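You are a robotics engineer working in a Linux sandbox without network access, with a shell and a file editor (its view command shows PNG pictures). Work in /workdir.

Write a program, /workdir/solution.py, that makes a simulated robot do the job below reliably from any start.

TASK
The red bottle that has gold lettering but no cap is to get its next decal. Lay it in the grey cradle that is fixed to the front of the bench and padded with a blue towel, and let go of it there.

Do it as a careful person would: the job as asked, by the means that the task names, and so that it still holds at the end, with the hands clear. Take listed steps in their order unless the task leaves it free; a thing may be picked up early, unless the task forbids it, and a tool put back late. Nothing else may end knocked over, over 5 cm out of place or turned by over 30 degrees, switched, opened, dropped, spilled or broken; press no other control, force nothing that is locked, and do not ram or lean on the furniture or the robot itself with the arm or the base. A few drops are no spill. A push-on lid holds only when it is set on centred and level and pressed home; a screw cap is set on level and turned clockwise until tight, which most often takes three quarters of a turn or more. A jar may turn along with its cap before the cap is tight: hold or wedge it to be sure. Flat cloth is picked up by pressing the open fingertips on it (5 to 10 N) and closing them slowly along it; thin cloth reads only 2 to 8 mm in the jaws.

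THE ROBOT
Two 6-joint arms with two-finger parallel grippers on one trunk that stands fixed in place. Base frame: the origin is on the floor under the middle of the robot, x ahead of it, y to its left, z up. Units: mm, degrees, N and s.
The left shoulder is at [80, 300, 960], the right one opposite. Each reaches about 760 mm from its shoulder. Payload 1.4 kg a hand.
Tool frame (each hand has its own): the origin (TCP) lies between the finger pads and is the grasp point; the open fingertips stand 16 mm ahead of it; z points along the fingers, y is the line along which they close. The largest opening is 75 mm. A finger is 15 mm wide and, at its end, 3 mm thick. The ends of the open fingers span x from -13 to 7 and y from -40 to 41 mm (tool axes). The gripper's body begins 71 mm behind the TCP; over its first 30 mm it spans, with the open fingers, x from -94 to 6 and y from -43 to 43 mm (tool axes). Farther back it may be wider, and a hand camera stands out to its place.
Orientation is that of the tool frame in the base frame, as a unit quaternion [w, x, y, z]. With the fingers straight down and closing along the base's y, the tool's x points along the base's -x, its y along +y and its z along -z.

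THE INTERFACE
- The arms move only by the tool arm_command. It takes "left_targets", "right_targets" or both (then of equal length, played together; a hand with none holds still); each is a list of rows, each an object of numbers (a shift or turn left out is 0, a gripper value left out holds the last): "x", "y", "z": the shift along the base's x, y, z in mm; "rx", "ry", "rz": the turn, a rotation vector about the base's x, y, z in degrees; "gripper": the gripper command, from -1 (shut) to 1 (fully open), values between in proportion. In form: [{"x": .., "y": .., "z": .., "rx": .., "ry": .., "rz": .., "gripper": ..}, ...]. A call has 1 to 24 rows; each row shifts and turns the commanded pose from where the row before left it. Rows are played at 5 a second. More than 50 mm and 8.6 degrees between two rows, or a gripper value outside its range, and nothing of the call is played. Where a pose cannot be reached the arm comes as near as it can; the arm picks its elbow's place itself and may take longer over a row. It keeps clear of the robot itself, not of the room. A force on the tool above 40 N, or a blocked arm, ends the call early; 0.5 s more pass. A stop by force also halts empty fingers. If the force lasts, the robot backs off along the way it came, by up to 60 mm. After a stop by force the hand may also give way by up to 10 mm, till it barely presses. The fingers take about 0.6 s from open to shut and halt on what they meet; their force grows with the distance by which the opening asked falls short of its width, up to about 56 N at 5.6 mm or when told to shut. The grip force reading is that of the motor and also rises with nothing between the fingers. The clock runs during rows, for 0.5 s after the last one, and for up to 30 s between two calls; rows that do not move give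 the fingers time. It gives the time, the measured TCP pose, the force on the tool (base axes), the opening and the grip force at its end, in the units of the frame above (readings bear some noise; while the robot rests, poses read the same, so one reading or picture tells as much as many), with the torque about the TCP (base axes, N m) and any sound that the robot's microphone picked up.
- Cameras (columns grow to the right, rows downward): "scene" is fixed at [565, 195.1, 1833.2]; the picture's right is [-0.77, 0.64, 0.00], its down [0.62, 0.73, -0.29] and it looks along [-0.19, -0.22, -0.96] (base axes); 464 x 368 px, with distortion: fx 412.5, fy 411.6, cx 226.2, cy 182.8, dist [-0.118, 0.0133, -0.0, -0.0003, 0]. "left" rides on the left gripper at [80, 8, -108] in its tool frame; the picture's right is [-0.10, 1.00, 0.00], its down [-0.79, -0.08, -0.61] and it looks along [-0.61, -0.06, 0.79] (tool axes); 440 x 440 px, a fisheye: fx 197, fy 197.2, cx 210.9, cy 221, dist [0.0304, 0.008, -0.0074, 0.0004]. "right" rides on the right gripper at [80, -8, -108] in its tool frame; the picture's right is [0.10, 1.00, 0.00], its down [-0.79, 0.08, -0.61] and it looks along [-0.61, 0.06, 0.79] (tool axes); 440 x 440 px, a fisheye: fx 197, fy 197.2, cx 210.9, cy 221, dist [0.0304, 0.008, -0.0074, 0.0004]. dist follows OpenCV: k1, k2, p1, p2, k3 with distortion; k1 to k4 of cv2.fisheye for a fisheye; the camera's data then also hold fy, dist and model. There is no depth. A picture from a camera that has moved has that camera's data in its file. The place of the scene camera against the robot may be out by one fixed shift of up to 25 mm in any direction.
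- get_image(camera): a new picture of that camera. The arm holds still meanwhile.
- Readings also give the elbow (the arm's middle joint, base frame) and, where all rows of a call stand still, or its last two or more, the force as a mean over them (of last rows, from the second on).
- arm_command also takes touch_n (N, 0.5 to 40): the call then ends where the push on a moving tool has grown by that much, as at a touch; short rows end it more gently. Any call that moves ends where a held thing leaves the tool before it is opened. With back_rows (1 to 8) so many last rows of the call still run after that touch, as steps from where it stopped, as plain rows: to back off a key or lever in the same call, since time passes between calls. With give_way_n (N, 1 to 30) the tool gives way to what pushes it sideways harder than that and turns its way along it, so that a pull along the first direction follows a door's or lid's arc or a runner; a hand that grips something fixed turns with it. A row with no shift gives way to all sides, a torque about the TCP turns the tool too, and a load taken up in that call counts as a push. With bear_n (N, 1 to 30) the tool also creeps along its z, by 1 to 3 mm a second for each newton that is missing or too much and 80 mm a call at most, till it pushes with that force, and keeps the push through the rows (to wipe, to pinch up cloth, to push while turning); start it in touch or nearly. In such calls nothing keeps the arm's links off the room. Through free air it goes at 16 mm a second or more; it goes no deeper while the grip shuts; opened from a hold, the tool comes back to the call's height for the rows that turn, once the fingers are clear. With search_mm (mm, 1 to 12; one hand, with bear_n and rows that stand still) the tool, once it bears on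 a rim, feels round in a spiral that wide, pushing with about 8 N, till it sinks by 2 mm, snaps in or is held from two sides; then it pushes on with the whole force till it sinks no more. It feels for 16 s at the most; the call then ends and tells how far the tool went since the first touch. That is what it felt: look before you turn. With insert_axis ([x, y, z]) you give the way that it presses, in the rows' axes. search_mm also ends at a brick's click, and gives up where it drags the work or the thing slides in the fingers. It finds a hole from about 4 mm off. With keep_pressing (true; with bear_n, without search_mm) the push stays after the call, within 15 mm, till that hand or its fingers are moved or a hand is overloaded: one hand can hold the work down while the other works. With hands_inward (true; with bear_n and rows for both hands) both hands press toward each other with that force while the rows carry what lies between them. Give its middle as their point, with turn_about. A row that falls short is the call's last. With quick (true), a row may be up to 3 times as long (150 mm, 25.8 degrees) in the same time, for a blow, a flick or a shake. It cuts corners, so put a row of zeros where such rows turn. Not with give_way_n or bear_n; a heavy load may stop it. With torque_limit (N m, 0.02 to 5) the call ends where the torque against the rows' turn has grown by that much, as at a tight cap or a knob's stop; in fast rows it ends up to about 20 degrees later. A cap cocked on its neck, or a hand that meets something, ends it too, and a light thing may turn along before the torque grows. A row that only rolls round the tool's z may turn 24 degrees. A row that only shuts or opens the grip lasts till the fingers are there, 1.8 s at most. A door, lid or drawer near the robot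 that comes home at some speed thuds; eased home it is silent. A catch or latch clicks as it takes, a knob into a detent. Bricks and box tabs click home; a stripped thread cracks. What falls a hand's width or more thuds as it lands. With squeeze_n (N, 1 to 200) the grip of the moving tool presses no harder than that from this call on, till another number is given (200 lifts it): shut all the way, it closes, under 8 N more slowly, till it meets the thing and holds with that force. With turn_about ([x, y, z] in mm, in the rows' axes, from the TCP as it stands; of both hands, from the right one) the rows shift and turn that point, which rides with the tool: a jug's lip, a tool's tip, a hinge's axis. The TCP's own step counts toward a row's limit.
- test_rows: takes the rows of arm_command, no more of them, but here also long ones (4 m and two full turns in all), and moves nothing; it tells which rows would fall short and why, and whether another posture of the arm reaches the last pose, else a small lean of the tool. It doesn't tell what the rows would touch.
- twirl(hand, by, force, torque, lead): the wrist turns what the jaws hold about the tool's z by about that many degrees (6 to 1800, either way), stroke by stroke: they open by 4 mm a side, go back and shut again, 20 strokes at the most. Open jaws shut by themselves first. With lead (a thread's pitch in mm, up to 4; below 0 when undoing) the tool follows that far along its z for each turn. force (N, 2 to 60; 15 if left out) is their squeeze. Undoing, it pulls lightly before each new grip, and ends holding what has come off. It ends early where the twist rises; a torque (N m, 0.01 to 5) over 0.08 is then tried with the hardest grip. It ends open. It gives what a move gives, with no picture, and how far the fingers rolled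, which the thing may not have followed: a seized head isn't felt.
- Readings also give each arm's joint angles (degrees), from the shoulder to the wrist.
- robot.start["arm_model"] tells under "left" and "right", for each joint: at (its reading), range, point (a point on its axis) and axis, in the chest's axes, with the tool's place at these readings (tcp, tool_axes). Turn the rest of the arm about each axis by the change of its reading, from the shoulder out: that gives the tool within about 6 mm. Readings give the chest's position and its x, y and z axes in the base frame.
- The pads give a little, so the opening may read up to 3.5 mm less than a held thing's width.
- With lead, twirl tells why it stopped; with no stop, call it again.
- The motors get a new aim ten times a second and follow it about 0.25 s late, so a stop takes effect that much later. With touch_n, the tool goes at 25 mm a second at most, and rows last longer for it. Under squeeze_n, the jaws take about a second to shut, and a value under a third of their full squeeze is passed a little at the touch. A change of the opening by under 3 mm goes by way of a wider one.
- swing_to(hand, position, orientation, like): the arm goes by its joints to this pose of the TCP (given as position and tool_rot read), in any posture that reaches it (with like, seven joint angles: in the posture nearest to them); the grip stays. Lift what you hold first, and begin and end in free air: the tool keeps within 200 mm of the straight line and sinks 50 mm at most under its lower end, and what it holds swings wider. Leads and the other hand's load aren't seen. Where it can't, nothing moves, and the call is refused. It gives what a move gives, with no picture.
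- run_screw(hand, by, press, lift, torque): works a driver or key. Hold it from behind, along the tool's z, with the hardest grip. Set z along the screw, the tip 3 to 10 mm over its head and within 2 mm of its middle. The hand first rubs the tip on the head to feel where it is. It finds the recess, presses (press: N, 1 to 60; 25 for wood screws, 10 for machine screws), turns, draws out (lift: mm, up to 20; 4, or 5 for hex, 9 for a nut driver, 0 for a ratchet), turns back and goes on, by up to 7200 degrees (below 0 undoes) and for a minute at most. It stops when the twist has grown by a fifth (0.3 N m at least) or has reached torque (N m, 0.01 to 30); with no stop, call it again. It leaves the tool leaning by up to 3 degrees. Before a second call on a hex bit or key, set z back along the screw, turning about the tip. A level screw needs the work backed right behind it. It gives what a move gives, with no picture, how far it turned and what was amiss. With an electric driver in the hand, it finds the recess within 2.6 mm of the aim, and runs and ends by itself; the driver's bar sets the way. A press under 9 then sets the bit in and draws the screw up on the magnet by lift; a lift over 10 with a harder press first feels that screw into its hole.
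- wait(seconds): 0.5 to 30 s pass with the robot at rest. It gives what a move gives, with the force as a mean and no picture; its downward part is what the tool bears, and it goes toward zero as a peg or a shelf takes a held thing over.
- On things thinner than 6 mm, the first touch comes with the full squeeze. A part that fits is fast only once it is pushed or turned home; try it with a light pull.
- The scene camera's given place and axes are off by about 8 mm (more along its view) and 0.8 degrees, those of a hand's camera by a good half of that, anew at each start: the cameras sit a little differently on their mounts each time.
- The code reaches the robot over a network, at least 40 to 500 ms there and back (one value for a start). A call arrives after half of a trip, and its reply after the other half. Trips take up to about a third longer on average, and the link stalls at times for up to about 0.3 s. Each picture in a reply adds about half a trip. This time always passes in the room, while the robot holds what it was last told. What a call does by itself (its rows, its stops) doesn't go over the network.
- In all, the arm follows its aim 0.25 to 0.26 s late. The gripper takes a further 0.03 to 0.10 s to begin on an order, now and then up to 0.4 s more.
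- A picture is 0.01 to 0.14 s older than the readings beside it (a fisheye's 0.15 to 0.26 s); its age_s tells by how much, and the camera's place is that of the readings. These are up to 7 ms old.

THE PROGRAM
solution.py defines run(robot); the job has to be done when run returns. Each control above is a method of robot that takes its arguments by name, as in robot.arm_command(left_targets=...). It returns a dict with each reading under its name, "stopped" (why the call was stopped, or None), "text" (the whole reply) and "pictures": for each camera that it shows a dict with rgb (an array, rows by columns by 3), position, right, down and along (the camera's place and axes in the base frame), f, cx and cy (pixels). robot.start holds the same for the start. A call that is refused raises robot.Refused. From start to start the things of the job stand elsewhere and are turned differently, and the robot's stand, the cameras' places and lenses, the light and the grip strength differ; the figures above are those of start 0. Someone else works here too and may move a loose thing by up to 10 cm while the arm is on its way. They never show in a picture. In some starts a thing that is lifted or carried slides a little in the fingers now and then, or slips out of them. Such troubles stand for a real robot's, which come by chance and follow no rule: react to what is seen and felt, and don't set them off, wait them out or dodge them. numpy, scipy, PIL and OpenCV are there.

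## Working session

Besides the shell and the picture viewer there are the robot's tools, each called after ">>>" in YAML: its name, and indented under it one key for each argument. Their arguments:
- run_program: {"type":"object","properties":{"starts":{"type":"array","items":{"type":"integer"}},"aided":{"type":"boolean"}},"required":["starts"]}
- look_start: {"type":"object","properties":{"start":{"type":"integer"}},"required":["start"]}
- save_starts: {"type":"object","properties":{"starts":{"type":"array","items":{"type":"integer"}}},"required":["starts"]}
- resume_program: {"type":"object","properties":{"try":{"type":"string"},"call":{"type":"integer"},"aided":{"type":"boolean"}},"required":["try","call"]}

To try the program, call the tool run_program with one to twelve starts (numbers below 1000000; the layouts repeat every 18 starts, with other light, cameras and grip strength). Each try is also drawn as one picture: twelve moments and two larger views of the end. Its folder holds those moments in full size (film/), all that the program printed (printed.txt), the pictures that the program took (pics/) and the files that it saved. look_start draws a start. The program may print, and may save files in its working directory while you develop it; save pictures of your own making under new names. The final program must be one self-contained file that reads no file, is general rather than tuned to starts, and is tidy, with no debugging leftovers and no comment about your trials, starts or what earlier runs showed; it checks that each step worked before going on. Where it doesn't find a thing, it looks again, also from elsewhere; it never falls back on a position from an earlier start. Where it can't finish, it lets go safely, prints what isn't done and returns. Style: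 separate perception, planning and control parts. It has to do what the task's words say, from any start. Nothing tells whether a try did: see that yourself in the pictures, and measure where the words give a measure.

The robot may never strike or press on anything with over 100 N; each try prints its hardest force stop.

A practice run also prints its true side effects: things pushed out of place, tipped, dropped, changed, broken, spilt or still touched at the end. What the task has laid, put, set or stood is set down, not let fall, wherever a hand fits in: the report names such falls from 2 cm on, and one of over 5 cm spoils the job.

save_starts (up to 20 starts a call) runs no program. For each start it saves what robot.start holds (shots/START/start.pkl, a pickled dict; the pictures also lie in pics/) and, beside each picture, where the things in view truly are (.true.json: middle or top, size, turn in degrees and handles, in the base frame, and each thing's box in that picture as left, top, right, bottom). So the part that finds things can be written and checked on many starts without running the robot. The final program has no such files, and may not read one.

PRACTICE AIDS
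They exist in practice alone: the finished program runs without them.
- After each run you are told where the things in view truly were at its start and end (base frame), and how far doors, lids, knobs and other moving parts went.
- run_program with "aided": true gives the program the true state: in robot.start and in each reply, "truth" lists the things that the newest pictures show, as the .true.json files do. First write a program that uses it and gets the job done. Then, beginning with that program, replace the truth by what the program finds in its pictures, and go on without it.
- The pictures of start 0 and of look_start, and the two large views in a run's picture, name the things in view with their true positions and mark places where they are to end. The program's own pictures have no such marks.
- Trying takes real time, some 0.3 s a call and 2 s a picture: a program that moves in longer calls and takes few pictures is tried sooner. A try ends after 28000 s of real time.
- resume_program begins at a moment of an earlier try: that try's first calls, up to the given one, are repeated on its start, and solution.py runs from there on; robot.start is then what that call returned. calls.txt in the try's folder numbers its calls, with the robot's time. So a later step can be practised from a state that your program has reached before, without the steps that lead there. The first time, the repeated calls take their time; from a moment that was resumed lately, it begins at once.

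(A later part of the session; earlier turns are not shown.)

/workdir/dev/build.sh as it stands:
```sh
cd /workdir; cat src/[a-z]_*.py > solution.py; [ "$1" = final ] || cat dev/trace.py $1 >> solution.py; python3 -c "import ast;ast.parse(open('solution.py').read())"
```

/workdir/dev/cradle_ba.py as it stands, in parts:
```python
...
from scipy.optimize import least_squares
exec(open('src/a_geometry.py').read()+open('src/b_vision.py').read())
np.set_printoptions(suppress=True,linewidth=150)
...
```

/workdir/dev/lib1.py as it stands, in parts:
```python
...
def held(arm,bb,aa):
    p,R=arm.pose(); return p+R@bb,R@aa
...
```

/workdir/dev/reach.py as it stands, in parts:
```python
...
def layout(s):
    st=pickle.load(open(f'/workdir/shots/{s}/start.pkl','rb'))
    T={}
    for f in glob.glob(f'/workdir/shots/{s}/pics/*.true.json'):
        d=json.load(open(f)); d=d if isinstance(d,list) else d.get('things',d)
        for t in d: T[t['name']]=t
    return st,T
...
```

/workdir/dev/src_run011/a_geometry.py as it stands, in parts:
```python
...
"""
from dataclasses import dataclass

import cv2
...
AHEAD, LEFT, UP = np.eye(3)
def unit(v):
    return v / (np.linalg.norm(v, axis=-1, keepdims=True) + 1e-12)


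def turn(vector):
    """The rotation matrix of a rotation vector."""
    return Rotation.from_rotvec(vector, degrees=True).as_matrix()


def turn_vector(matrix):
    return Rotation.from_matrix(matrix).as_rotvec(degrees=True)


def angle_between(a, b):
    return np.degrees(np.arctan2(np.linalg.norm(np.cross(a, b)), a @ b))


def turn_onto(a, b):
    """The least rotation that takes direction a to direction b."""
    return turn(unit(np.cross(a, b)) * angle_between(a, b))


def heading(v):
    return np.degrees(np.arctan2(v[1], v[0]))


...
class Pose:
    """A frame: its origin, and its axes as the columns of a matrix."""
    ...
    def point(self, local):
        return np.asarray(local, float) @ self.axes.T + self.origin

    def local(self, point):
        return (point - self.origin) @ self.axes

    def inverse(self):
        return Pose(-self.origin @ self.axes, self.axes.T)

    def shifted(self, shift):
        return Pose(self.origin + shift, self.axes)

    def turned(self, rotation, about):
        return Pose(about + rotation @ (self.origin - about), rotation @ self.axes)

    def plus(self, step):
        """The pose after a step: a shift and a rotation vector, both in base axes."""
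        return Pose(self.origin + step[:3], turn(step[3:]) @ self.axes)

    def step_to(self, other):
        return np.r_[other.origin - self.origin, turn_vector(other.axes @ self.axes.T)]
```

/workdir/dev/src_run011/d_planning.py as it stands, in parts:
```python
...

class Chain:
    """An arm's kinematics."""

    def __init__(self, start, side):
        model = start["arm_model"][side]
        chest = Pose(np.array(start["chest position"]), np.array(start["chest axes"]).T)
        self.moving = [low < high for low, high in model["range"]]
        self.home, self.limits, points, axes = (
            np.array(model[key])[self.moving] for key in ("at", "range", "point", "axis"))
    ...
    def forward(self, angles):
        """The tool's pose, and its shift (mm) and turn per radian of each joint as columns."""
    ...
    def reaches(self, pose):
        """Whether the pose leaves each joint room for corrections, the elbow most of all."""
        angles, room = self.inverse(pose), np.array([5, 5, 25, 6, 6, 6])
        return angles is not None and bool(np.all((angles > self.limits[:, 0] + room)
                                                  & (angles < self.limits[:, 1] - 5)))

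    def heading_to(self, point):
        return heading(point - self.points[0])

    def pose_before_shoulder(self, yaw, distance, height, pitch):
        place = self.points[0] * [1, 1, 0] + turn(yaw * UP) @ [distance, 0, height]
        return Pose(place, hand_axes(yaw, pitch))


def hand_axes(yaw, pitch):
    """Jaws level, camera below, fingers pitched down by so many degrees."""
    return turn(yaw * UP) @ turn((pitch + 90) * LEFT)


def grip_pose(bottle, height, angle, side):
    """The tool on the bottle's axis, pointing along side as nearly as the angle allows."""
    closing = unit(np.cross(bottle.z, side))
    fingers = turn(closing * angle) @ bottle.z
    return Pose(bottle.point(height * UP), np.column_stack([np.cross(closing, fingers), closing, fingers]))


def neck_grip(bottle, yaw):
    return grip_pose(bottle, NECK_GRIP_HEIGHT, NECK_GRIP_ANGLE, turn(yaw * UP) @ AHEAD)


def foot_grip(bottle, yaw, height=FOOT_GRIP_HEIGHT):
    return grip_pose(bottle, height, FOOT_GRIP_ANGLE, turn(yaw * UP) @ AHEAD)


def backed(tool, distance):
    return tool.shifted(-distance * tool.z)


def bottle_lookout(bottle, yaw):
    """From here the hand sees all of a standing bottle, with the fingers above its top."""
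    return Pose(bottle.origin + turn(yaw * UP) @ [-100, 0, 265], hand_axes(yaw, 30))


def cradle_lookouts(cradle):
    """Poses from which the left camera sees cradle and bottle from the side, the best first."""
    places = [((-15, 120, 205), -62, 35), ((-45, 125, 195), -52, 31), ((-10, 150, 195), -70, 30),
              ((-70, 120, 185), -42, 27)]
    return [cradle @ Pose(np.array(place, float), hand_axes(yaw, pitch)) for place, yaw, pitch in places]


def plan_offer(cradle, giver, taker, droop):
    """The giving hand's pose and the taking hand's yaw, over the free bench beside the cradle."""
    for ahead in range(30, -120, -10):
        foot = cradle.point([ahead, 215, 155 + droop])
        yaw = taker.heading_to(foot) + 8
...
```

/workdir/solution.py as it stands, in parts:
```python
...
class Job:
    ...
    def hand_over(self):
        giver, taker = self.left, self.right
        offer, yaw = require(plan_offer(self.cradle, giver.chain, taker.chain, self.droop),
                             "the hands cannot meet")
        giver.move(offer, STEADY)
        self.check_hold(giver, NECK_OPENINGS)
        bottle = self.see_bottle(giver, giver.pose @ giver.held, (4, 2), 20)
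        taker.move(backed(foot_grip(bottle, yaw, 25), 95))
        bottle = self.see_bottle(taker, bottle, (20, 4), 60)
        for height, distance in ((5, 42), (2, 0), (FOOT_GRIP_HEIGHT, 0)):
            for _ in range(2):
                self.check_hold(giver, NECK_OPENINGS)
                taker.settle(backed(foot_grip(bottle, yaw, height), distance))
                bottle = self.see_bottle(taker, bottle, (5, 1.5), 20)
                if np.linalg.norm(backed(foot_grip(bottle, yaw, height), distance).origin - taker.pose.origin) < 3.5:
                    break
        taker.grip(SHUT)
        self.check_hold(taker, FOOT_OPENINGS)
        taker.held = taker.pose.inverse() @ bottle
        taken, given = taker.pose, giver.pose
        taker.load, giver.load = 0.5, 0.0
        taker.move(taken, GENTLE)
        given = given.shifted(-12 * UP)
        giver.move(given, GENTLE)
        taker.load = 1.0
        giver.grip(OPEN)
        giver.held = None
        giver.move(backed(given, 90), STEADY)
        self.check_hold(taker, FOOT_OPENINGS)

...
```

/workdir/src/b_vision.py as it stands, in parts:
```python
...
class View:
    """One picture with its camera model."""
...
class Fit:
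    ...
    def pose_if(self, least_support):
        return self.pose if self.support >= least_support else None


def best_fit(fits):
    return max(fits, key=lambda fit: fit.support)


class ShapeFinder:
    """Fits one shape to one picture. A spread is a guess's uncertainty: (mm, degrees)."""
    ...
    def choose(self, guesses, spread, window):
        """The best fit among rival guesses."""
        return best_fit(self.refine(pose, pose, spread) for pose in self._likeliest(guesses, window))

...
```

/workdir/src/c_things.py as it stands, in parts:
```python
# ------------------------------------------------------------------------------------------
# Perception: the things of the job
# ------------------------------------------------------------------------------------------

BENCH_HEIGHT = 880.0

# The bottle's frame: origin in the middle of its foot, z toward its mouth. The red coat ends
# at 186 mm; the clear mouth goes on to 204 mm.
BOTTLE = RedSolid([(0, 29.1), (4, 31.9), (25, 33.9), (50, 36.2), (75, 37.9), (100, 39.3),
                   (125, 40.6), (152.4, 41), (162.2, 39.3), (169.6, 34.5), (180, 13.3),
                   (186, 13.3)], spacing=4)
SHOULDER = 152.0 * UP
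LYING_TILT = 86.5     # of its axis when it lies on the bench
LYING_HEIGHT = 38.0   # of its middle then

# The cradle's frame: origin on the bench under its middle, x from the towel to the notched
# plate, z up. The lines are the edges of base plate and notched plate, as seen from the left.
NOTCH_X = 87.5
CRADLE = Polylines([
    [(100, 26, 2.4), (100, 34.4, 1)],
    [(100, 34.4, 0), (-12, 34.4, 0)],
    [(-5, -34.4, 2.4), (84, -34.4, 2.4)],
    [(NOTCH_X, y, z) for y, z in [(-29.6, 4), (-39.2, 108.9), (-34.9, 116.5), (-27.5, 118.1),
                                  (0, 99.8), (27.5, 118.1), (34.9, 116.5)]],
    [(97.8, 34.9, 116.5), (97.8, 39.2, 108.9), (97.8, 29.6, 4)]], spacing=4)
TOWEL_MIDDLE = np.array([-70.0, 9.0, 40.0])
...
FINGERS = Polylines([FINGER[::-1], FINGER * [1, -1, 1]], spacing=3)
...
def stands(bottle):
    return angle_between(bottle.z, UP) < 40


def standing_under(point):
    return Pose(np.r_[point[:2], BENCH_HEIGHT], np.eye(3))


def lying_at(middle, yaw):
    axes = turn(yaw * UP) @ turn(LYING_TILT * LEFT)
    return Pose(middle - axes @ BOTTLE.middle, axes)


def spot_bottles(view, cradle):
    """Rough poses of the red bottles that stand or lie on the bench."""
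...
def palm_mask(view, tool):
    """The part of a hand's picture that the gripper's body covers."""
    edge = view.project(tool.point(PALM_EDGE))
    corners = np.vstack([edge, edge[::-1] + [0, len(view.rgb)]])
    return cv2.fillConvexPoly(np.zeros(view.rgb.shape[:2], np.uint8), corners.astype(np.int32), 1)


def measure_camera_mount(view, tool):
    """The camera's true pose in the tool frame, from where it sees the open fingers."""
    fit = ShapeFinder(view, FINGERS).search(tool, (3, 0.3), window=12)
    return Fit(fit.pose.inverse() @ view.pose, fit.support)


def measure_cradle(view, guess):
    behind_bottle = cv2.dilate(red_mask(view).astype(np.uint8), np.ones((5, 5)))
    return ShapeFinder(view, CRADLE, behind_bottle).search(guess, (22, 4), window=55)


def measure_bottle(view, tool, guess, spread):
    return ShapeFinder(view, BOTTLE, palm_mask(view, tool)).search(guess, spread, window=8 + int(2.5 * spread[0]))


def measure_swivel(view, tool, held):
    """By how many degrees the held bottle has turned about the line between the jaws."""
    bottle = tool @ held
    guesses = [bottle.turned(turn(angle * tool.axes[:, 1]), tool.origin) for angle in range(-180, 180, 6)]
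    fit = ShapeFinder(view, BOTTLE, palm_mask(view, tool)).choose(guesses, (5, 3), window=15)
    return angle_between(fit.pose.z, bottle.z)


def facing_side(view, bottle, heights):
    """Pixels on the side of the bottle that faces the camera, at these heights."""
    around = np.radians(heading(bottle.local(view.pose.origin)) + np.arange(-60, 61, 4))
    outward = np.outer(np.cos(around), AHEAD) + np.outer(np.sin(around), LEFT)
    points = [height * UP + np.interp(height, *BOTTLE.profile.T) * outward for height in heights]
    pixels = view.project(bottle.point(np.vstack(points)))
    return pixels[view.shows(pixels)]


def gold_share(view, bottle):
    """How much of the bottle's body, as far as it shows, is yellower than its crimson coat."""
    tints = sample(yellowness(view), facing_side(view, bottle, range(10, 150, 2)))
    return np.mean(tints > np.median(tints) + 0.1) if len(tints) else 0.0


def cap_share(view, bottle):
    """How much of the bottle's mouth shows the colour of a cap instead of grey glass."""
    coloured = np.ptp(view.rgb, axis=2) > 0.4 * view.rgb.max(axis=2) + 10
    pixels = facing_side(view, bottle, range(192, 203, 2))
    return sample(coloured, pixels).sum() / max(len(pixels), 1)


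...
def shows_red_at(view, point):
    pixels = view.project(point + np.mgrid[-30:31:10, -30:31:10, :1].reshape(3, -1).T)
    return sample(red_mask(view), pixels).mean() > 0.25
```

```bash
cd /workdir && python3 - <<'E'
import re
p='src/c_things.py'; s=open(p).read()
old=s[s.index('def measure_swivel'):s.index('def facing_side')]
new='''def measure_held(view, tool, held):
    """The held bottle, which may have swivelled about the line between the jaws."""
    guesses = [(tool @ held).turned(turn(angle * tool.axes[:, 1]), tool.origin) for angle in range(-90, 91, 5)]
    return ShapeFinder(view, BOTTLE, palm_mask(view, tool)).choose(guesses, (5, 3), window=20)


'''
s=s.replace(old,new).replace('np.median(tints) + 0.1)','np.median(tints) + 0.08)')
open(p,'w').write(s)

p='src/d_planning.py'; s=open(p).read()
chain=s[s.index('class Chain'):s.index('def hand_axes')]
chain=chain.replace('''[distance, 0, height]''','''[distance, 0, BENCH_HEIGHT + height]''')
open(p,'w').write('''# ------------------------------------------------------------------------------------------
# Planning
# ------------------------------------------------------------------------------------------

CLEAR_HEIGHT = 275.0       # over the bench; a hand up there passes a standing bottle
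NECK_GRIP_HEIGHT = 193.0   # of the TCP over the bottle's foot
NECK_GRIP_ANGLE = 107.0    # between the fingers and the bottle's axis
FOOT_GRIP_HEIGHT = 35.0
FOOT_GRIP_ANGLE = 76.0
OFFER_TILT = 17.0
OFFER_ANGLE = 78.0         # between the hands while both hold the bottle
# Level jaws would let the lying bottle swivel neck down, so the hand is rolled round it.
CARRYING_ROLL = 78.0
LAYING_ROLL = 55.0
# Where the bottle's axis runs when it rests in the cradle, in the cradle's frame.
SEAT_NECK = np.array([NOTCH_X, 0.0, 116.0])
SEAT_NECK_HEIGHT = 184.0   # the point of the axis that lies there
SEAT_SLOPE = 17.5
SEAT_PLAY = np.array([(22.0, 20.0, 15.0), (22.0, 15.0, 14.0)])   # of foot and neck
# Corners of the half-open hand in the tool frame, on one side: fingers, body and camera.
HAND_CORNERS = np.array([(-13, 29, 16), (7, 29, 16), (7, 48, -50), (-94, 43, -71), (-94, 50, -180),
                         (100, 30, -95), (100, 30, -130)], float)


'''+chain+'''def hand_axes(yaw, pitch):
    """Jaws level, camera below, fingers pitched down by so many degrees."""
    return turn(yaw * UP) @ turn((pitch + 90) * LEFT)


def ready_pose(chain, yaw=0):
    return chain.pose_before_shoulder(yaw, 250, CLEAR_HEIGHT, 30)


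def lifted_clear(chain, tool):
    return Pose(np.r_[tool.origin[:2], BENCH_HEIGHT + CLEAR_HEIGHT], hand_axes(chain.heading_to(tool.origin), 30))


def bench_lookouts(chain):
    return [chain.pose_before_shoulder(yaw, 300, CLEAR_HEIGHT, 55) for yaw in (0, -35, 25)]


def bottle_lookouts(chain, bottle):
    """Poses from which the hand sees all of a bottle on the bench, the fingers above it."""
    place = standing_under(bottle.point(BOTTLE.middle))
    distance, pitch = (100, 30) if stands(bottle) else (80, 45)
    poses = [Pose(place.point(turn(yaw * UP) @ [-distance, 0, 265]), hand_axes(yaw, pitch))
             for yaw in chain.heading_to(place.origin) + np.array([0, 25, -25])]
    return list(filter(chain.reaches, poses))


def cradle_lookouts(chain, cradle):
    """Poses from which the left camera sees cradle and bottle from the side, the best first."""
    places = [((-15, 120, 205), -62, 35), ((-45, 125, 195), -52, 31), ((-10, 150, 195), -70, 30),
              ((-70, 120, 185), -42, 27)]
    poses = [cradle @ Pose(np.array(place, float), hand_axes(yaw, pitch)) for place, yaw, pitch in places]
    return list(filter(chain.reaches, poses))


def grip_pose(bottle, height, angle, side):
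    """The tool on the bottle's axis, its fingers turned off that axis by the angle toward side."""
    closing = unit(np.cross(bottle.z, side))
    fingers = turn(closing * angle) @ bottle.z
    return Pose(bottle.point(height * UP), np.column_stack([np.cross(closing, fingers), closing, fingers]))


def backed(tool, distance):
    return tool.shifted(-distance * tool.z)


def neck_grip(bottle, yaw):
    return grip_pose(bottle, NECK_GRIP_HEIGHT, NECK_GRIP_ANGLE, turn(yaw * UP) @ AHEAD)


def foot_grip(bottle, yaw, height=FOOT_GRIP_HEIGHT, distance=0):
    return backed(grip_pose(bottle, height, FOOT_GRIP_ANGLE, turn(yaw * UP) @ AHEAD), distance)


def raising_grip(bottle, yaw, angle, share=0.0):
    """The tool on a lying bottle's neck, after this share of the way that tips it upright."""
    tipping = turn_vector(turn_onto(bottle.z, UP))
    raised = bottle.turned(turn(share * tipping), bottle.origin)
    side = turn((share - 1) * tipping) @ turn(yaw * UP) @ AHEAD
    return grip_pose(raised, NECK_GRIP_HEIGHT + 3, angle + share * (NECK_GRIP_ANGLE - angle), side)


def plan_raising(chain, bottle):
    """The raising grip within reach that keeps the hand farthest from the bench."""
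    def clearance(grip):
        corners = grip(bottle).point(np.vstack([HAND_CORNERS, HAND_CORNERS * [1, -1, 1]]))
        return corners[:, 2].min() - bottle.point(SHOULDER)[2] + BOTTLE.profile[:, 1].max()

    grips = [partial(raising_grip, yaw=chain.heading_to(bottle.origin) + yaw, angle=angle)
             for yaw in range(-60, 61, 10) for angle in range(60, 241, 10)]
    for grip in sorted(grips, key=clearance, reverse=True):
        if clearance(grip) > 8 and all(chain.reaches(grip(bottle, share=share)) for share in (0, 1, 0.5)):
            return grip
    return None


def plan_offer(cradle, giver, taker, droop):
    """The bottle's pose for the hand-over, above the bench beside the cradle, and the taker's yaw."""
    for ahead in range(30, -120, -10):
        foot = cradle.point([ahead, 215, 155 + droop])
        yaw = taker.heading_to(foot) + 8
        bottle = Pose(foot, turn(yaw * UP) @ turn(OFFER_TILT * LEFT))
        if (giver.reaches(neck_grip(bottle, yaw - OFFER_ANGLE).shifted(10 * UP))
                and taker.reaches(foot_grip(bottle, yaw))):
            return bottle, yaw
    return None


def aligned(tool, held, goal):
    """The tool's pose, changed least so that the held bottle takes the goal's place."""
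    tool = tool.turned(turn_onto((tool @ held).z, goal.z), tool.origin)
    return tool.shifted(goal.origin - (tool @ held).origin)


def carrying_grip(bottle):
    side = turn(CARRYING_ROLL * bottle.z) @ -UP
    return grip_pose(bottle, FOOT_GRIP_HEIGHT, FOOT_GRIP_ANGLE, side)


def seat(cradle, foot_lift=0.0, neck_lift=0.0):
    """The bottle's pose in the cradle, or so far above it."""
    slope = SEAT_SLOPE + np.degrees((neck_lift - foot_lift) / SEAT_NECK_HEIGHT)
    axes = turn((90 - slope) * LEFT)
    return cradle @ Pose(SEAT_NECK + neck_lift * UP - SEAT_NECK_HEIGHT * axes[:, 2], axes)


def misses(cradle, bottle, goal):
    """How far the bottle's foot and neck are from the goal's, along the cradle's axes."""
    ends = [0 * UP, SEAT_NECK_HEIGHT * UP]
    return np.abs((bottle.point(ends) - goal.point(ends)) @ cradle.axes)


def is_seated(cradle, bottle):
    return bool(np.all(misses(cradle, bottle, seat(cradle)) < SEAT_PLAY))


def corrected_tool(tool, cradle, bottle, goal):
    """The holding tool's pose that takes the bottle to the goal; the camera's tilt drops out."""
    level = turn_onto(cradle.z, UP)
    shift = level @ (goal.point(FOOT_GRIP_HEIGHT * UP) - bottle.point(FOOT_GRIP_HEIGHT * UP))
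    return tool.turned(turn_onto(level @ bottle.z, level @ goal.z), tool.origin).shifted(shift)


''')

p='src/a_geometry.py'; s=open(p).read()
s=s.replace('from dataclasses import dataclass\n','from contextlib import suppress\nfrom dataclasses import dataclass\nfrom functools import partial\nfrom itertools import cycle, islice\n')
open(p,'w').write(s)
E
cat > src/e_arm.py <<'E'
# ------------------------------------------------------------------------------------------
# Control: the arms
# ------------------------------------------------------------------------------------------

BOTTLE_WEIGHT = 4.7
BOTTLE_CENTRE_OF_MASS = 90.0 * UP
JOINT_STIFFNESS = np.array([80.0, 80.0, 80.0, 12.0, 9.0, 9.0])   # N m per radian
JOINT_LAG = np.array([0.25, 0.6, 0.7, 0.4, 0.35, 0.3])           # degrees that friction costs
# Paces: the most mm and degrees in one row.
BRISK, STEADY, GENTLE, CREEPING = (42.0, 7.5), (26.0, 5.0), (10.0, 2.5), (4.0, 1.0)
MOST_ROWS = 24
OPEN, HALF_OPEN, SHUT = 1.0, 0.35, -1.0
NECK_OPENINGS = (21.0, 33.0)   # what jaws read that hold the bottle there
FOOT_OPENINGS = (62.0, 74.3)


class Trouble(Exception):
    """A step did not work."""


def require(found, complaint):
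    if not found:
        raise Trouble(complaint)
    return found


class Machine:
    """The calls to the robot, its latest readings and its two arms."""

    def __init__(self, robot):
        self.robot, self.readings = robot, dict(robot.start)
        self.arms = Arm(self, "left", NECK_OPENINGS), Arm(self, "right", FOOT_OPENINGS)

    def look(self, camera):
        return View(self.robot.get_image(camera=camera)["pictures"][camera])

    def play(self, side, rows):
        try:
            reply = self.robot.arm_command(**{side + "_targets": rows})
        except self.robot.Refused as refusal:
            raise Trouble(f"the {side} arm refused a move: {refusal}") from refusal
        self.readings.update(reply)
        if reply["stopped"]:
            for arm in self.arms:
                arm.note_stop()
            raise Trouble(reply["stopped"])


class Arm:
    """Moves one soft arm, aiming beyond the goal by what load and friction will take away."""

    def __init__(self, machine, side, openings):
        self.machine, self.side, self.openings = machine, side, openings
        self.chain = Chain(machine.readings, side)
        self.command = self.pose
        self.trim = np.zeros(6)   # joint offsets learnt while settling
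        self.held = None          # the bottle's pose in the tool frame
        self.load = 0.0           # the share of its weight that this arm bears
        self.mount = None         # the camera's measured pose in the tool frame

    @property
    def pose(self):
        w, x, y, z = self._reading("tool_rot")
        return Pose(self._reading("position"), Rotation.from_quat([x, y, z, w]).as_matrix())

    @property
    def holds(self):
        return self.held is not None and self.openings[0] < self._reading("gripper_width") < self.openings[1]

    def check_hold(self):
        require(self.holds, f"the {self.side} hand does not hold the bottle")

    def look(self):
        view = self.machine.look(self.side)
        if self.mount is not None:
            view.pose = self.pose @ self.mount
        return view

    def calibrate_camera(self):
        """Sight the open fingers, against another background if they do not show well."""
        fits = []
        for yaw in (0, -20, 20):
            self.move(ready_pose(self.chain, yaw))
            fits.append(measure_camera_mount(self.look(), self.pose))
            if fits[-1].support > 0.83:
                break
        self.mount = best_fit(fits).pose_if(0.6)

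    def set_jaws(self, value):
        self.machine.play(self.side, [{"gripper": value}] * 3)

    def grasp(self, bottle):
        self.set_jaws(SHUT)
        self.held = self.pose.inverse() @ bottle
        self.check_hold()

    def set_down(self, goal):
        """Stop bearing the bottle, so that it sinks until it rests; a stop means that it does."""
        self.load, self.trim = 0.0, np.zeros(6)
        with suppress(Trouble):
            self.move(goal, CREEPING)

    def release(self):
        """Take the strain out of the arm, open the jaws and draw them back."""
        self.held, self.load, self.trim = None, 0.0, np.zeros(6)
        self.move(self.pose, GENTLE)
        self.set_jaws(OPEN)
        require(self._reading("gripper_width") > 73, f"the {self.side} hand does not open")
        self.move(backed(self.pose, 90), GENTLE)

    def retire(self):
        ready = ready_pose(self.chain)
        if np.linalg.norm(ready.origin - self.pose.origin) > 30:
            self.move(lifted_clear(self.chain, self.pose), STEADY)
            self.move(ready)

    def move(self, goal, pace=BRISK):
        """A straight move that eases in and out."""
        step = self.command.step_to(self._aim(goal))
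        size = max(np.linalg.norm(step[:3]) / pace[0], np.linalg.norm(step[3:]) / pace[1])
        calls = int(size // (MOST_ROWS - 4)) + 1
        count = int(np.ceil(size / calls)) + 3
        shares = np.minimum(np.minimum(np.arange(count), np.arange(count)[::-1]) + 1, 4.0)
        rows = [dict(zip(("x", "y", "z", "rx", "ry", "rz"), map(float, step * share / calls)))
                for share in shares / shares.sum()]
        for _ in range(calls):
            self.machine.play(self.side, rows)
            self.command = self.command.plus(step / calls)

    def settle(self, goal):
        """Move gently, then correct by the readings."""
        self.move(goal, GENTLE)
        for _ in range(4):
            step = self.pose.step_to(goal)
            wanted, reached = self._angles(goal), self._angles(self.pose)
            if wanted is None or reached is None or np.linalg.norm(step * np.repeat([1, 2], 3)) < 2:
                return
            self.trim = np.clip(self.trim + 0.6 * (wanted - reached), -2 * JOINT_LAG - 0.5, 2 * JOINT_LAG + 0.5)
            self.move(goal, GENTLE)

    def note_stop(self):
        """A stop resets the commanded pose, so reckon it anew from where the hand is."""
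        self.load, self.trim = self.load * self.holds, np.zeros(6)
        self.command = self._aim(self.pose)

    def _reading(self, name):
        return np.array(self.machine.readings[f"{self.side}_{name}"], float)

    def _angles(self, pose):
        return self.chain.inverse(pose, self._reading("joint angles")[self.chain.moving])

    def _aim(self, goal):
        back = goal.step_to(self.pose)
        last_stretch = back / max(1, np.linalg.norm(back * np.repeat([1, 3], 3)) / 20)
        angles, before = self._angles(goal), self._angles(goal.plus(last_stretch))
        if angles is None or before is None:
            return goal
        offset = self.trim + JOINT_LAG * np.tanh((angles - before) / 0.2)
        if self.load:
            slopes = self.chain.forward(angles)[1]
            force = self.load * BOTTLE_WEIGHT * UP
            lever = goal.axes @ self.held.point(BOTTLE_CENTRE_OF_MASS)
            torques = np.r_[force, np.cross(lever, force)] @ slopes / 1000
            offset = offset + np.degrees(torques / JOINT_STIFFNESS)
        return self.chain.forward(angles + offset)[0]


E
cat > src/f_job.py <<'E'
# ------------------------------------------------------------------------------------------
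# Control: the job
# ------------------------------------------------------------------------------------------

ATTEMPTS = 6
# The least support of a fit: for a thing in plain view, for the bottle close before the right
# camera, and for the bottle half hidden behind the watching hand's fingers.
PLAIN_VIEW, CLOSE_VIEW, POOR_VIEW = 0.6, 0.45, 0.38


def see_bottle(arm, guess, spread, least_support):
    """The bottle by this hand's camera; a second look searches more widely."""
    for widening in (1, 2):
        fit = measure_bottle(arm.look(), arm.pose, guess, widening * np.array(spread))
        if fit.support >= least_support:
            return fit.pose
    raise Trouble(f"the {arm.side} camera does not show the bottle where it was expected")


def approach(arm, bottle, grip, within, least_support):
    """Steer the hand to grip(bottle) by its own camera; gives the bottle as last seen."""
    for patience in (1, 1, 1.5, 2):
        arm.settle(grip(bottle))
        bottle = see_bottle(arm, bottle, (5, 1.5), least_support)
        miss = np.linalg.norm(grip(bottle).origin - arm.pose.origin)
        require(miss < 22, "the bottle is no longer in line with the jaws")
        if miss < within * patience:
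            return bottle
    raise Trouble(f"the {arm.side} hand does not get to the bottle")


def take_neck(arm, bottle, grip):
    for _ in range(3):
        arm.move(backed(grip(bottle), 40).shifted(20 * UP), STEADY)
        expected, bottle = bottle, see_bottle(arm, bottle, (8, 2), PLAIN_VIEW)
        if np.linalg.norm(grip(bottle).origin - grip(expected).origin) < 12:
            break
    arm.grasp(approach(arm, bottle, grip, 2.5, PLAIN_VIEW))


def pass_on(giver, taker):
    """With both hands shut on the bottle, shift its weight to the taker and free the giver."""
    taken, given = taker.pose, giver.pose
    taker.load, giver.load = 0.5, 0.0
    taker.move(taken, GENTLE)
    giver.move(given.shifted(-12 * UP), GENTLE)
    taker.check_hold()
    taker.load = 1.0
    giver.release()
    taker.check_hold()


class Job:
    def __init__(self, robot):
        self.machine = Machine(robot)
        self.left, self.right = self.machine.arms
        self.cradle = None   # its rough pose
        self.place = None    # where the left hand can stand the bottle down
        self.offer = None    # the plan of the hand-over

    def do(self):
        for arm in self.machine.arms:
            arm.move(arm.chain.pose_before_shoulder(arm.chain.heading_to(arm.pose.origin), 235, 170, 72))
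            arm.calibrate_camera()
        self.cradle = require(next(filter(None, map(spot_cradle, self.bench_views())), None),
                              "no camera shows the cradle")
        for _ in range(ATTEMPTS):
            try:
                self.attempt()
                return
            except Trouble as trouble:
                print(f"Starting over: {trouble}.")
                self.let_go()
        raise Trouble(f"none of {ATTEMPTS} attempts worked")

    def attempt(self):
        if not shows_red_at(self.machine.look("scene"), seat(self.cradle).point(BOTTLE.middle)):
            bottle = self.find_bottle()
            if not stands(bottle):
                self.stand_up(bottle)
                bottle = self.find_bottle()
            self.pick_up(bottle)
            self.hand_over()
            self.with_lookouts(self.lay_down)
            self.right.release()
        self.with_lookouts(self.check_seat)
        self.right.retire()
        self.left.retire()

    def bench_views(self):
        """Pictures of the bench: from above first, then from the left hand in several places."""
        yield self.machine.look("scene")
        for lookout in bench_lookouts(self.left.chain):
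            self.left.move(lookout)
            yield self.left.look()

    def find_bottle(self):
        guesses = (guess for view in self.bench_views() for guess in spot_bottles(view, self.cradle))
        return require(next(filter(None, map(self.inspect, guesses)), None),
                       "no lettered red bottle without a cap is within reach")

    def inspect(self, guess):
        """The bottle's pose from close by, if it is still there and is the wanted one."""
        for lookout in bottle_lookouts(self.left.chain, guess):
            self.left.move(lookout)
            view = self.left.look()
            bottle = measure_bottle(view, self.left.pose, guess, (25, 3)).pose_if(PLAIN_VIEW)
            if bottle is None or is_wanted(view, bottle):
                return bottle
        return None

    def stand_up(self, bottle):
        arm = self.left
        grip = require(plan_raising(arm.chain, bottle), "the bottle lies with its neck out of reach")
        arm.set_jaws(HALF_OPEN)
        arm.move(backed(grip(bottle), 60).shifted(70 * UP))
        take_neck(arm, see_bottle(arm, bottle, (15, 3), PLAIN_VIEW), grip)
        bottle = arm.pose @ arm.held
        self.place = Pose(bottle.point(BOTTLE.middle) - LYING_HEIGHT * UP, np.eye(3))
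        for share in (0.25, 0.5, 0.75, 1.0):
            arm.load = max(0.5, share)
            arm.move(grip(bottle, share=share), GENTLE)
            arm.check_hold()
        self.put_back()
        arm.retire()

    def pick_up(self, bottle):
        arm = self.left
        require(stands(bottle), "the bottle does not stand")
        take_neck(arm, bottle, partial(neck_grip, yaw=arm.chain.heading_to(bottle.origin)))
        self.place, arm.load = arm.pose @ arm.held, 1.0
        arm.move(arm.pose.shifted(70 * UP), GENTLE)
        arm.check_hold()

    def hand_over(self):
        """The open jaws are barely wider than the foot, so they slide onto it from below."""
        giver, taker = self.left, self.right
        droop = np.clip(self.place.origin[2] - BENCH_HEIGHT, 0, 35)
        self.offer = bottle, yaw = require(plan_offer(self.cradle, giver.chain, taker.chain, droop),
                                           "the hands cannot meet")
        giver.move(neck_grip(bottle, yaw - OFFER_ANGLE), STEADY)
        giver.check_hold()
        bottle = see_bottle(giver, giver.pose @ giver.held, (4, 2), PLAIN_VIEW)
        require(bottle.local(giver.pose.origin)[2] < NECK_GRIP_HEIGHT + 10, "the bottle has slid in the left hand")
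        taker.move(foot_grip(bottle, yaw, height=25, distance=95))
        bottle = see_bottle(taker, bottle, (20, 4), PLAIN_VIEW)
        for height, distance in ((5, 42), (2, 0), (FOOT_GRIP_HEIGHT, 0)):
            giver.check_hold()
            grip = partial(foot_grip, yaw=yaw, height=height, distance=distance)
            bottle = approach(taker, bottle, grip, 3.5, CLOSE_VIEW)
        taker.grasp(bottle)
        pass_on(giver, taker)

    def with_lookouts(self, step):
        """Do a step that the left camera watches; if it fails, again from another lookout."""
        failure = Trouble("the left hand cannot look at the cradle")
        for lookout in islice(cycle(cradle_lookouts(self.left.chain, self.cradle)), 4):
            try:
                step(lookout)
                return
            except Trouble as trouble:
                failure = trouble
        raise failure

    def see_cradle(self, lookout):
        self.left.move(lookout)
        return require(measure_cradle(self.left.look(), self.cradle).pose_if(PLAIN_VIEW),
                       "the left camera does not show the cradle")

    def lay_down(self, lookout):
        """The neck goes into the notch first; only then the hand rolls its lower finger clear."""
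        arm = self.right
        arm.check_hold()
        hover = seat(self.cradle, 75, 72)
        arm.move(aligned(carrying_grip(hover), arm.held, hover), STEADY)
        require(self.review_hold(arm) < 12, "the bottle has swivelled in the right hand")
        cradle = self.see_cradle(lookout)
        bottle = see_bottle(self.left, seat(cradle, 65, 60), (22, 7), POOR_VIEW)
        bottle = self.steer(cradle, bottle, seat(cradle, 48, 30), within=10)
        bottle = self.steer(cradle, bottle, seat(cradle, 35, 8), within=5)
        bottle = self.steer(cradle, bottle, seat(cradle, 14, 4), within=6, roll=LAYING_ROLL - CARRYING_ROLL)
        arm.set_down(corrected_tool(arm.pose, cradle, bottle, seat(cradle)))
        require(is_seated(cradle, see_bottle(self.left, seat(cradle), (8, 4), POOR_VIEW)),
                "the bottle does not sink into the cradle")

    def steer(self, cradle, bottle, goal, within, roll=0.0):
        """Take the bottle in the right hand to the goal, by the left camera."""
        arm = self.right
        for patience in (1, 1, 1.5, 2.5):
            tool = corrected_tool(arm.pose, cradle, bottle, goal)
            arm.settle(tool.turned(turn(roll * (tool @ arm.held).z), tool.origin))
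            arm.check_hold()
            bottle, roll = see_bottle(self.left, goal, (8, 4), POOR_VIEW), 0.0
            if misses(cradle, bottle, goal).max() < within * patience:
                return bottle
        raise Trouble("the bottle does not come into line with the cradle")

    def check_seat(self, lookout):
        cradle = self.see_cradle(lookout)
        require(is_seated(cradle, see_bottle(self.left, seat(cradle), (8, 4), POOR_VIEW)),
                "the bottle does not lie straight in the cradle")

    @staticmethod
    def review_hold(arm):
        """Look how the bottle now sits in the hand; gives the angle by which it has turned."""
        arm.check_hold()
        before = arm.held
        bottle = measure_held(arm.look(), arm.pose, before).pose_if(CLOSE_VIEW)
        if bottle is not None:
            arm.held = arm.pose.inverse() @ bottle
        return angle_between(before.z, arm.held.z)

    def let_go(self):
        """Empty both hands and lift them clear; a bottle still held is stood on the bench."""
        if self.right.holds:
            self.hand_back()
        else:
            self.right.release()
        self.right.retire()
        if self.left.holds:
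            self.put_back()
        else:
            self.left.release()
        self.left.retire()

    def hand_back(self):
        giver, taker = self.right, self.left
        if not taker.holds:
            bottle, yaw = self.offer
            grip = partial(neck_grip, yaw=yaw - OFFER_ANGLE)
            taker.release()
            taker.retire()
            giver.load = 1.0
            giver.move(giver.pose.shifted(70 * UP), GENTLE)
            giver.move(foot_grip(bottle, yaw), STEADY)
            giver.check_hold()
            taker.move(backed(grip(bottle), 100))
            take_neck(taker, see_bottle(taker, giver.pose @ giver.held, (20, 4), PLAIN_VIEW), grip)
        pass_on(giver, taker)

    def put_back(self):
        arm = self.left
        tool = neck_grip(self.place, arm.chain.heading_to(self.place.origin))
        for lift, pace in ((50, STEADY), (15, GENTLE)):
            self.review_hold(arm)
            tool = aligned(tool, arm.held, self.place)
            arm.move(tool.shifted(lift * UP), pace)
        arm.set_down(tool)
        arm.release()


def run(robot):
    job = Job(robot)
    try:
        job.do()
        print("Done: the bottle lies in the cradle and the hands are clear.")
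    except Trouble as trouble:
        print(f"Not done: the bottle is not known to lie in the cradle, since {trouble}.")
E
cat > dev/trace.py <<'E'


# ---- dev tracing
import pickle as _pk
np.set_printoptions(suppress=True, linewidth=200)
_LOG=[]; _FITS=[]; _last={}
import builtins as _b
def print(*a):
    _LOG.append(' '.join(map(str,a))); _b.print(*a)
def _wrapfit(meth):
  orig=getattr(ShapeFinder,meth)
  def _s(self,guess,spread,window):
    f=orig(self,guess,spread,window)
    if meth=='choose': guess=f.pose
    name={id(BOTTLE):'BOTTLE',id(CRADLE):'CRADLE',id(FINGERS):'FINGERS'}[id(self.shape)]
    extra=f"c {f.pose.point(102*UP).round(1)} tilt {angle_between(f.pose.z,UP):.1f} hd {heading(f.pose.z):.0f}" if name=='BOTTLE' else ''
    if name=='BOTTLE' and _last['cam']!='scene':
        h=_last['arm'].pose.inverse()@f.pose; hh=-h.origin@h.z
        extra+=f" | h {hh:.1f} off {h.point(hh*UP).round(1)} alpha {np.degrees(np.arctan2(-h.z[0],h.z[2])):.1f} side {np.degrees(h.z[1]):.1f}"
        if 'cr' in _last and _last['cam']=='left':
            q=_last['cr'].inverse()@f.pose; extra=f"in cradle {q.point(102*UP).round(1)} tilt {angle_between(q.z,UP):.1f} hd {heading(q.z):.1f} seatmiss {misses(_last['cr'],f.pose,seat(_last['cr'])).round().ravel()}"
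    if name=='CRADLE': _last['cr']=f.pose
    _LOG.append(f"   fit#{len(_FITS)} {name if meth=='search' else 'Xchoose'} {f.support:.2f} d {guess.step_to(f.pose).round(1)} {extra}")
    _FITS.append(dict(name=name,pic=_last['pic'],cam=_last['cam'],view=(self.view.pose.origin,self.view.pose.axes),guess=(guess.origin,guess.axes),fit=(f.pose.origin,f.pose.axes),support=f.support,spread=spread,window=window,hidden=None if self.hidden is None else np.packbits(self.hidden>0),truth=_last.get('t'),meth=meth))
    return f
  setattr(ShapeFinder,meth,_s)
_wrapfit('search'); _wrapfit('choose')
_look=Arm.look
def _l(self): _last['arm']=self; return _look(self)
Arm.look=_l
_iw=is_wanted
def is_wanted(view,b):
    _LOG.append(f"   gold {gold_share(view,b):.3f} cap {cap_share(view,b):.2f}"); return _iw(view,b)
_move=Arm.move
def _m(self,goal,*a,**k):
    if self.side=='left': _last.pop('cr',None)
    R=self.machine.readings
    try: _move(self,goal,*a,**k)
    finally: _LOG.append(f"[{_last['n']}] {R['clock']} {self.side[0]} to {goal.origin.round()} err {goal.step_to(self.pose).round(1)} F {R[self.side+'_wrist_force']} w {R[self.side+'_gripper_width']} {R[self.side+'_gripper_force']} load {self.load}"+('' if self._angles(goal) is not None else ' UNREACH'))
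Arm.move=_m
def _wrapstep(n):
    o=getattr(Job,n)
    def f(self,*a,**k): _LOG.append(f" >> {n}"); return o(self,*a,**k)
    setattr(Job,n,f)
for _n in 'stand_up pick_up hand_over lay_down check_seat let_go hand_back put_back find_bottle'.split(): _wrapstep(_n)
class _R:
    def __init__(s,r): s.r=r; s.start=r.start; s.Refused=r.Refused; _last['n']=0
    def __getattr__(s,n):
        def f(**k):
            r=getattr(s.r,n)(**k); _last['n']+=1
            if n=='get_image':
                _last['pic']=r['pictures'][k['camera']]; _last['cam']=k['camera']; T={t['name']:t for t in r.get('truth',[])}
                if 'bottle cradle' in T: _last['C']=np.array(T['bottle cradle']['top'])-[0,0,32]
                t=_last['t']=T.get('decorated bottle')
                _LOG.append(f"[{_last['n']}]  pic {k['camera']}"+(f" TRUE {t['centre']} rel {t['centre']-_last.get('C',0*UP)} tilt {t['tilt']} yaw {t['yaw']}" if t else ''))
            else:
                odd=[l for l in r['text'].split('\n') if not l.startswith(('left','right','chest','clock','stops so far'))]
                if odd or r['stopped']: _LOG.append(f"   !! {odd}")
                rows=k.get('left_targets') or k.get('right_targets')
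                if rows and 'gripper' in rows[0]: _LOG.append(f"[{_last['n']}] grip {list(k)[0]} {rows[-1]['gripper']} -> {r['left_gripper_width']} {r['right_gripper_width']}")
            return r
        return f
_run=run
def run(robot):
    try: _run(_R(robot))
    finally:
        open('trace.txt','w').write('\n'.join(_LOG)+'\n'); _pk.dump(_FITS,open('fits.pkl','wb'))
E
sh dev/build.sh; cd dev; python3 - <<'E'
from reach import *
import time
st,T=layout(0)
L,R=Chain(st,'left'),Chain(st,'right')
print('bench',[L.reaches(p) for p in bench_lookouts(L)],[L.reaches(ready_pose(L,y)) for y in (0,-20,20)])
print('bottle lookouts',[(x,len(bottle_lookouts(L,standing_under(np.array([x,260,0.])))),len(bottle_lookouts(L,lying_at(np.array([x,260,918.]),0)))) for x in range(330,800,40)])
seen=set()
for s in range(18):
    top=tuple(layout(s)[1]['bottle cradle']['top'])
    if top in seen: continue
    seen.add(top); cr=Pose(np.array(top)-[0,0,32],np.eye(3))
    ls=cradle_lookouts(L,cr)
    b,yaw=plan_offer(cr,L,R,20)
    print(top,len(ls),[len(cradle_lookouts(L,cr.shifted(np.array(d)))) for d in ((25,-25,0),(-25,25,0))],[L.inverse(lifted_clear(L,p)) is not None for p in ls],R.inverse(lifted_clear(R,foot_grip(b,yaw,distance=90))) is not None,R.inverse(backed(ready_pose(R),90)) is not None, L.inverse(backed(neck_grip(b,yaw-78),100)) is not None, L.inverse(backed(neck_grip(b,yaw-78),40).shifted(20*UP)) is not None)
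for (x,y) in [(430,200),(520,200),(620,200),(700,250),(520,50),(520,380)]:
    t=time.time();o=[]
    for h in range(0,360,30):
        g=plan_raising(L,lying_at(np.array([x,y,918.]),h)); o.append('   -   ' if g is None else '%3.0f/%3d'%(g.keywords['yaw'],g.keywords['angle']))
    print(x,y,' '.join(o),round(time.time()-t))
E
```

```text
bench [True, True, True] [True, True, True]
bottle lookouts [(330, 1, 1), (370, 3, 3), (410, 3, 3), (450, 3, 3), (490, 3, 3), (530, 3, 3), (570, 3, 3), (610, 3, 1), (650, 3, 0), (690, 3, 0), (730, 1, 0), (770, 0, 0)]
(475.0, -106.0, 912.0) 4 [4, 4] [True, True, True, True] True True True True
(525.0, -56.0, 912.0) 4 [4, 4] [True, True, True, True] True True True True
(525.0, -6.0, 912.0) 4 [4, 4] [True, True, True, True] False True True True
(425.0, -106.0, 912.0) 4 [4, 4] [True, True, True, True] True True True True
(475.0, -56.0, 912.0) 4 [4, 4] [True, True, True, True] True True True True
(575.0, -56.0, 912.0) 4 [2, 4] [True, True, True, True] True True True True
(425.0, -56.0, 912.0) 4 [4, 4] [True, True, True, True] True True True True
430 200   0/ 80  33/ 80  31/ 90  22/100 -63/220 -28/220  -2/220  33/220 -53/100 -61/ 90 -63/ 80 -31/ 80 1
520 200   5/ 60  29/ 60  36/ 90  17/100 -60/220 -25/220  -0/220  34/220 -52/100 -61/ 90 -63/ 60 -28/ 60 1
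620 200    -     -7/ 60  31/ 60  21/100 -47/220 -33/220   1/220  25/220    -    -51/ 90 -32/ 60  34/ 60 5
700 250    -       -     18/ 60    -       -       -       -       -       -    -16/100  -7/ 60    -    8
520 50 -24/ 60  12/ 60  21/ 90 -87/220 -63/220 -29/220  -4/220  29/220 -79/ 90 -79/ 60 -42/ 60    -    3
520 380   2/ 60  25/ 60  60/ 60  58/ 90  50/100 -26/220  -2/220  33/220  58/220 -19/100 -39/ 90 -32/ 60 1
```

```bash
cd /workdir && python3 - <<'E'
p='src/d_planning.py'; s=open(p).read()
s=s.replace('''    return Pose(np.r_[tool.origin[:2], BENCH_HEIGHT + CLEAR_HEIGHT], hand_axes(chain.heading_to(tool.origin), 30))
''','''    distance = min(np.linalg.norm((tool.origin - chain.points[0])[:2]), 480)
    return chain.pose_before_shoulder(chain.heading_to(tool.origin), distance, CLEAR_HEIGHT, 30)
''')
s=s.replace("(100, 30) if stands(bottle) else (80, 45)","(100, 30) if stands(bottle) else (150, 38)")
s=s.replace("range(60, 241, 10)","range(66, 240, 10)")
open(p,'w').write(s)
E
sh dev/build.sh
```

```text
(no output)
```

>>> run_program:
  starts: [3,9]
  aided: true

```text
start 3: the program ran to its end; ended at 150 s after 78 calls; force stops 0; side effects: none; picture: runs/012_start3/film.png
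truly, at the start (base frame, mm): decorated bottle middle [469.0, 299.0, 982.0], turned 174.0 degrees; bottle cradle top [525.0, -6.0, 912.0], turned -90.0 degrees; gold stripe decal middle [441.0, -192.0, 880.0], its own corners [[441.0, -87.0, 880.0], [434.0, -298.0, 880.0], [441.0, -298.0, 880.0], [448.0, -87.0, 880.0]], 100% lying open; small rubber squeegee middle [477.0, -127.0, 883.0], turned -180.0 degrees; sponge middle [490.0, 700.0, 896.0]; band decal sheet middle [616.0, -246.0, 922.0], its own corners [[494.0, -148.0, 922.0], [489.0, -338.0, 923.0], [738.0, -344.0, 923.0], [743.0, -154.0, 923.0]], 100% lying open; band decal sheet middle [616.0, -239.0, 923.0], its own corners [[499.0, -133.0, 922.0], [483.0, -322.0, 923.0], [732.0, -344.0, 923.0], [748.0, -155.0, 923.0]], 100% lying open; beige tub middle [628.0, -283.0, 899.0], turned -90.0 degrees; wad of backing paper middle [447.0, 858.0, 898.0], turned -90.0 degrees; blue towel middle [455.0, 3.0, 914.0], its own corners [[503.0, 67.0, 905.0], [505.0, -62.0, 914.0], [502.0, -54.0, 923.0], [495.0, 75.0, 911.0]], 51% lying open; black tray middle [658.0, -256.0, 917.0], turned -90.0 degrees; wad of backing paper middle [471.0, 928.0, 898.0], turned -90.0 degrees; bottle swab middle [606.0, 499.0, 886.0], turned 15.0 degrees; stripe decal sheet middle [725.0, -258.0, 922.0], its own corners [[639.0, -150.0, 922.0], [651.0, -375.0, 922.0], [811.0, -366.0, 922.0], [799.0, -142.0, 922.0]], 100% lying open
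truly, at the end (base frame, mm): decorated bottle middle [535.0, -4.0, 971.0], turned 111.0 degrees; bottle cradle top [525.0, -6.0, 912.0], turned -90.0 degrees; gold stripe decal middle [441.0, -192.0, 880.0], its own corners [[441.0, -87.0, 880.0], [434.0, -298.0, 880.0], [441.0, -298.0, 880.0], [448.0, -87.0, 880.0]], 100% lying open; small rubber squeegee middle [477.0, -127.0, 883.0], turned -180.0 degrees; blue towel middle [455.0, 2.0, 914.0], its own corners [[504.0, 66.0, 905.0], [505.0, -62.0, 914.0], [502.0, -56.0, 923.0], [495.0, 74.0, 913.0]], 51% lying open; large rubber squeegee middle [599.0, 199.0, 883.0], turned -76.0 degrees; band decal sheet middle [616.0, -246.0, 922.0], its own corners [[494.0, -148.0, 922.0], [489.0, -338.0, 923.0], [738.0, -344.0, 923.0], [743.0, -154.0, 923.0]], 100% lying open; band decal sheet middle [616.0, -239.0, 923.0], its own corners [[499.0, -133.0, 922.0], [483.0, -322.0, 923.0], [732.0, -344.0, 923.0], [748.0, -155.0, 923.0]], 100% lying open; beige tub middle [628.0, -283.0, 899.0], turned -90.0 degrees; black tray middle [658.0, -256.0, 917.0], turned -90.0 degrees; lid middle [625.0, 615.0, 1090.0], turned -90.0 degrees
Done: the bottle lies in the cradle and the hands are clear.

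start 9: the program ran to its end; ended at 102 s after 65 calls; force stops 0; side effects: none; picture: runs/012_start9/film.png
truly, at the start (base frame, mm): decorated bottle middle [661.0, 304.0, 982.0], turned 96.0 degrees; bottle cradle top [525.0, -6.0, 912.0], turned -90.0 degrees; gold stripe decal middle [441.0, -192.0, 880.0], its own corners [[441.0, -87.0, 880.0], [434.0, -298.0, 880.0], [441.0, -298.0, 880.0], [448.0, -87.0, 880.0]], 100% lying open; small rubber squeegee middle [477.0, -127.0, 883.0], turned -180.0 degrees; large rubber squeegee middle [599.0, 199.0, 883.0], turned -76.0 degrees; band decal sheet middle [616.0, -246.0, 922.0], its own corners [[494.0, -148.0, 922.0], [489.0, -338.0, 923.0], [738.0, -344.0, 923.0], [743.0, -154.0, 923.0]], 100% lying open; band decal sheet middle [616.0, -239.0, 923.0], its own corners [[499.0, -133.0, 922.0], [483.0, -322.0, 923.0], [732.0, -344.0, 923.0], [748.0, -155.0, 923.0]], 100% lying open; beige tub middle [628.0, -283.0, 899.0], turned -90.0 degrees; blue towel middle [455.0, 3.0, 914.0], its own corners [[503.0, 67.0, 905.0], [505.0, -62.0, 914.0], [502.0, -54.0, 923.0], [495.0, 75.0, 911.0]], 51% lying open; black tray middle [658.0, -256.0, 917.0], turned -90.0 degrees; bottle swab middle [606.0, 499.0, 886.0], turned 15.0 degrees; stripe decal sheet middle [725.0, -258.0, 922.0], its own corners [[639.0, -150.0, 922.0], [651.0, -375.0, 922.0], [811.0, -366.0, 922.0], [799.0, -142.0, 922.0]], 100% lying open; sponge middle [490.0, 700.0, 896.0]; wipe sachet middle [669.0, 556.0, 882.0]
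truly, at the end (base frame, mm): decorated bottle middle [531.0, -6.0, 970.0], turned 82.0 degrees; bottle cradle top [525.0, -6.0, 912.0], turned -90.0 degrees; gold stripe decal middle [441.0, -192.0, 880.0], its own corners [[441.0, -87.0, 880.0], [434.0, -298.0, 880.0], [441.0, -298.0, 880.0], [448.0, -87.0, 880.0]], 100% lying open; small rubber squeegee middle [477.0, -127.0, 883.0], turned -180.0 degrees; band decal sheet middle [616.0, -246.0, 922.0], its own corners [[494.0, -148.0, 922.0], [489.0, -338.0, 923.0], [738.0, -344.0, 923.0], [743.0, -154.0, 923.0]], 100% lying open; band decal sheet middle [616.0, -239.0, 923.0], its own corners [[499.0, -133.0, 922.0], [483.0, -322.0, 923.0], [732.0, -344.0, 923.0], [748.0, -155.0, 923.0]], 100% lying open; beige tub middle [628.0, -283.0, 899.0], turned -90.0 degrees; blue towel middle [455.0, 2.0, 914.0], its own corners [[504.0, 66.0, 905.0], [505.0, -62.0, 914.0], [502.0, -56.0, 923.0], [494.0, 74.0, 913.0]], 51% lying open; large rubber squeegee middle [599.0, 199.0, 883.0], turned -76.0 degrees; black tray middle [658.0, -256.0, 917.0], turned -90.0 degrees
Done: the bottle lies in the cradle and the hands are clear.
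```

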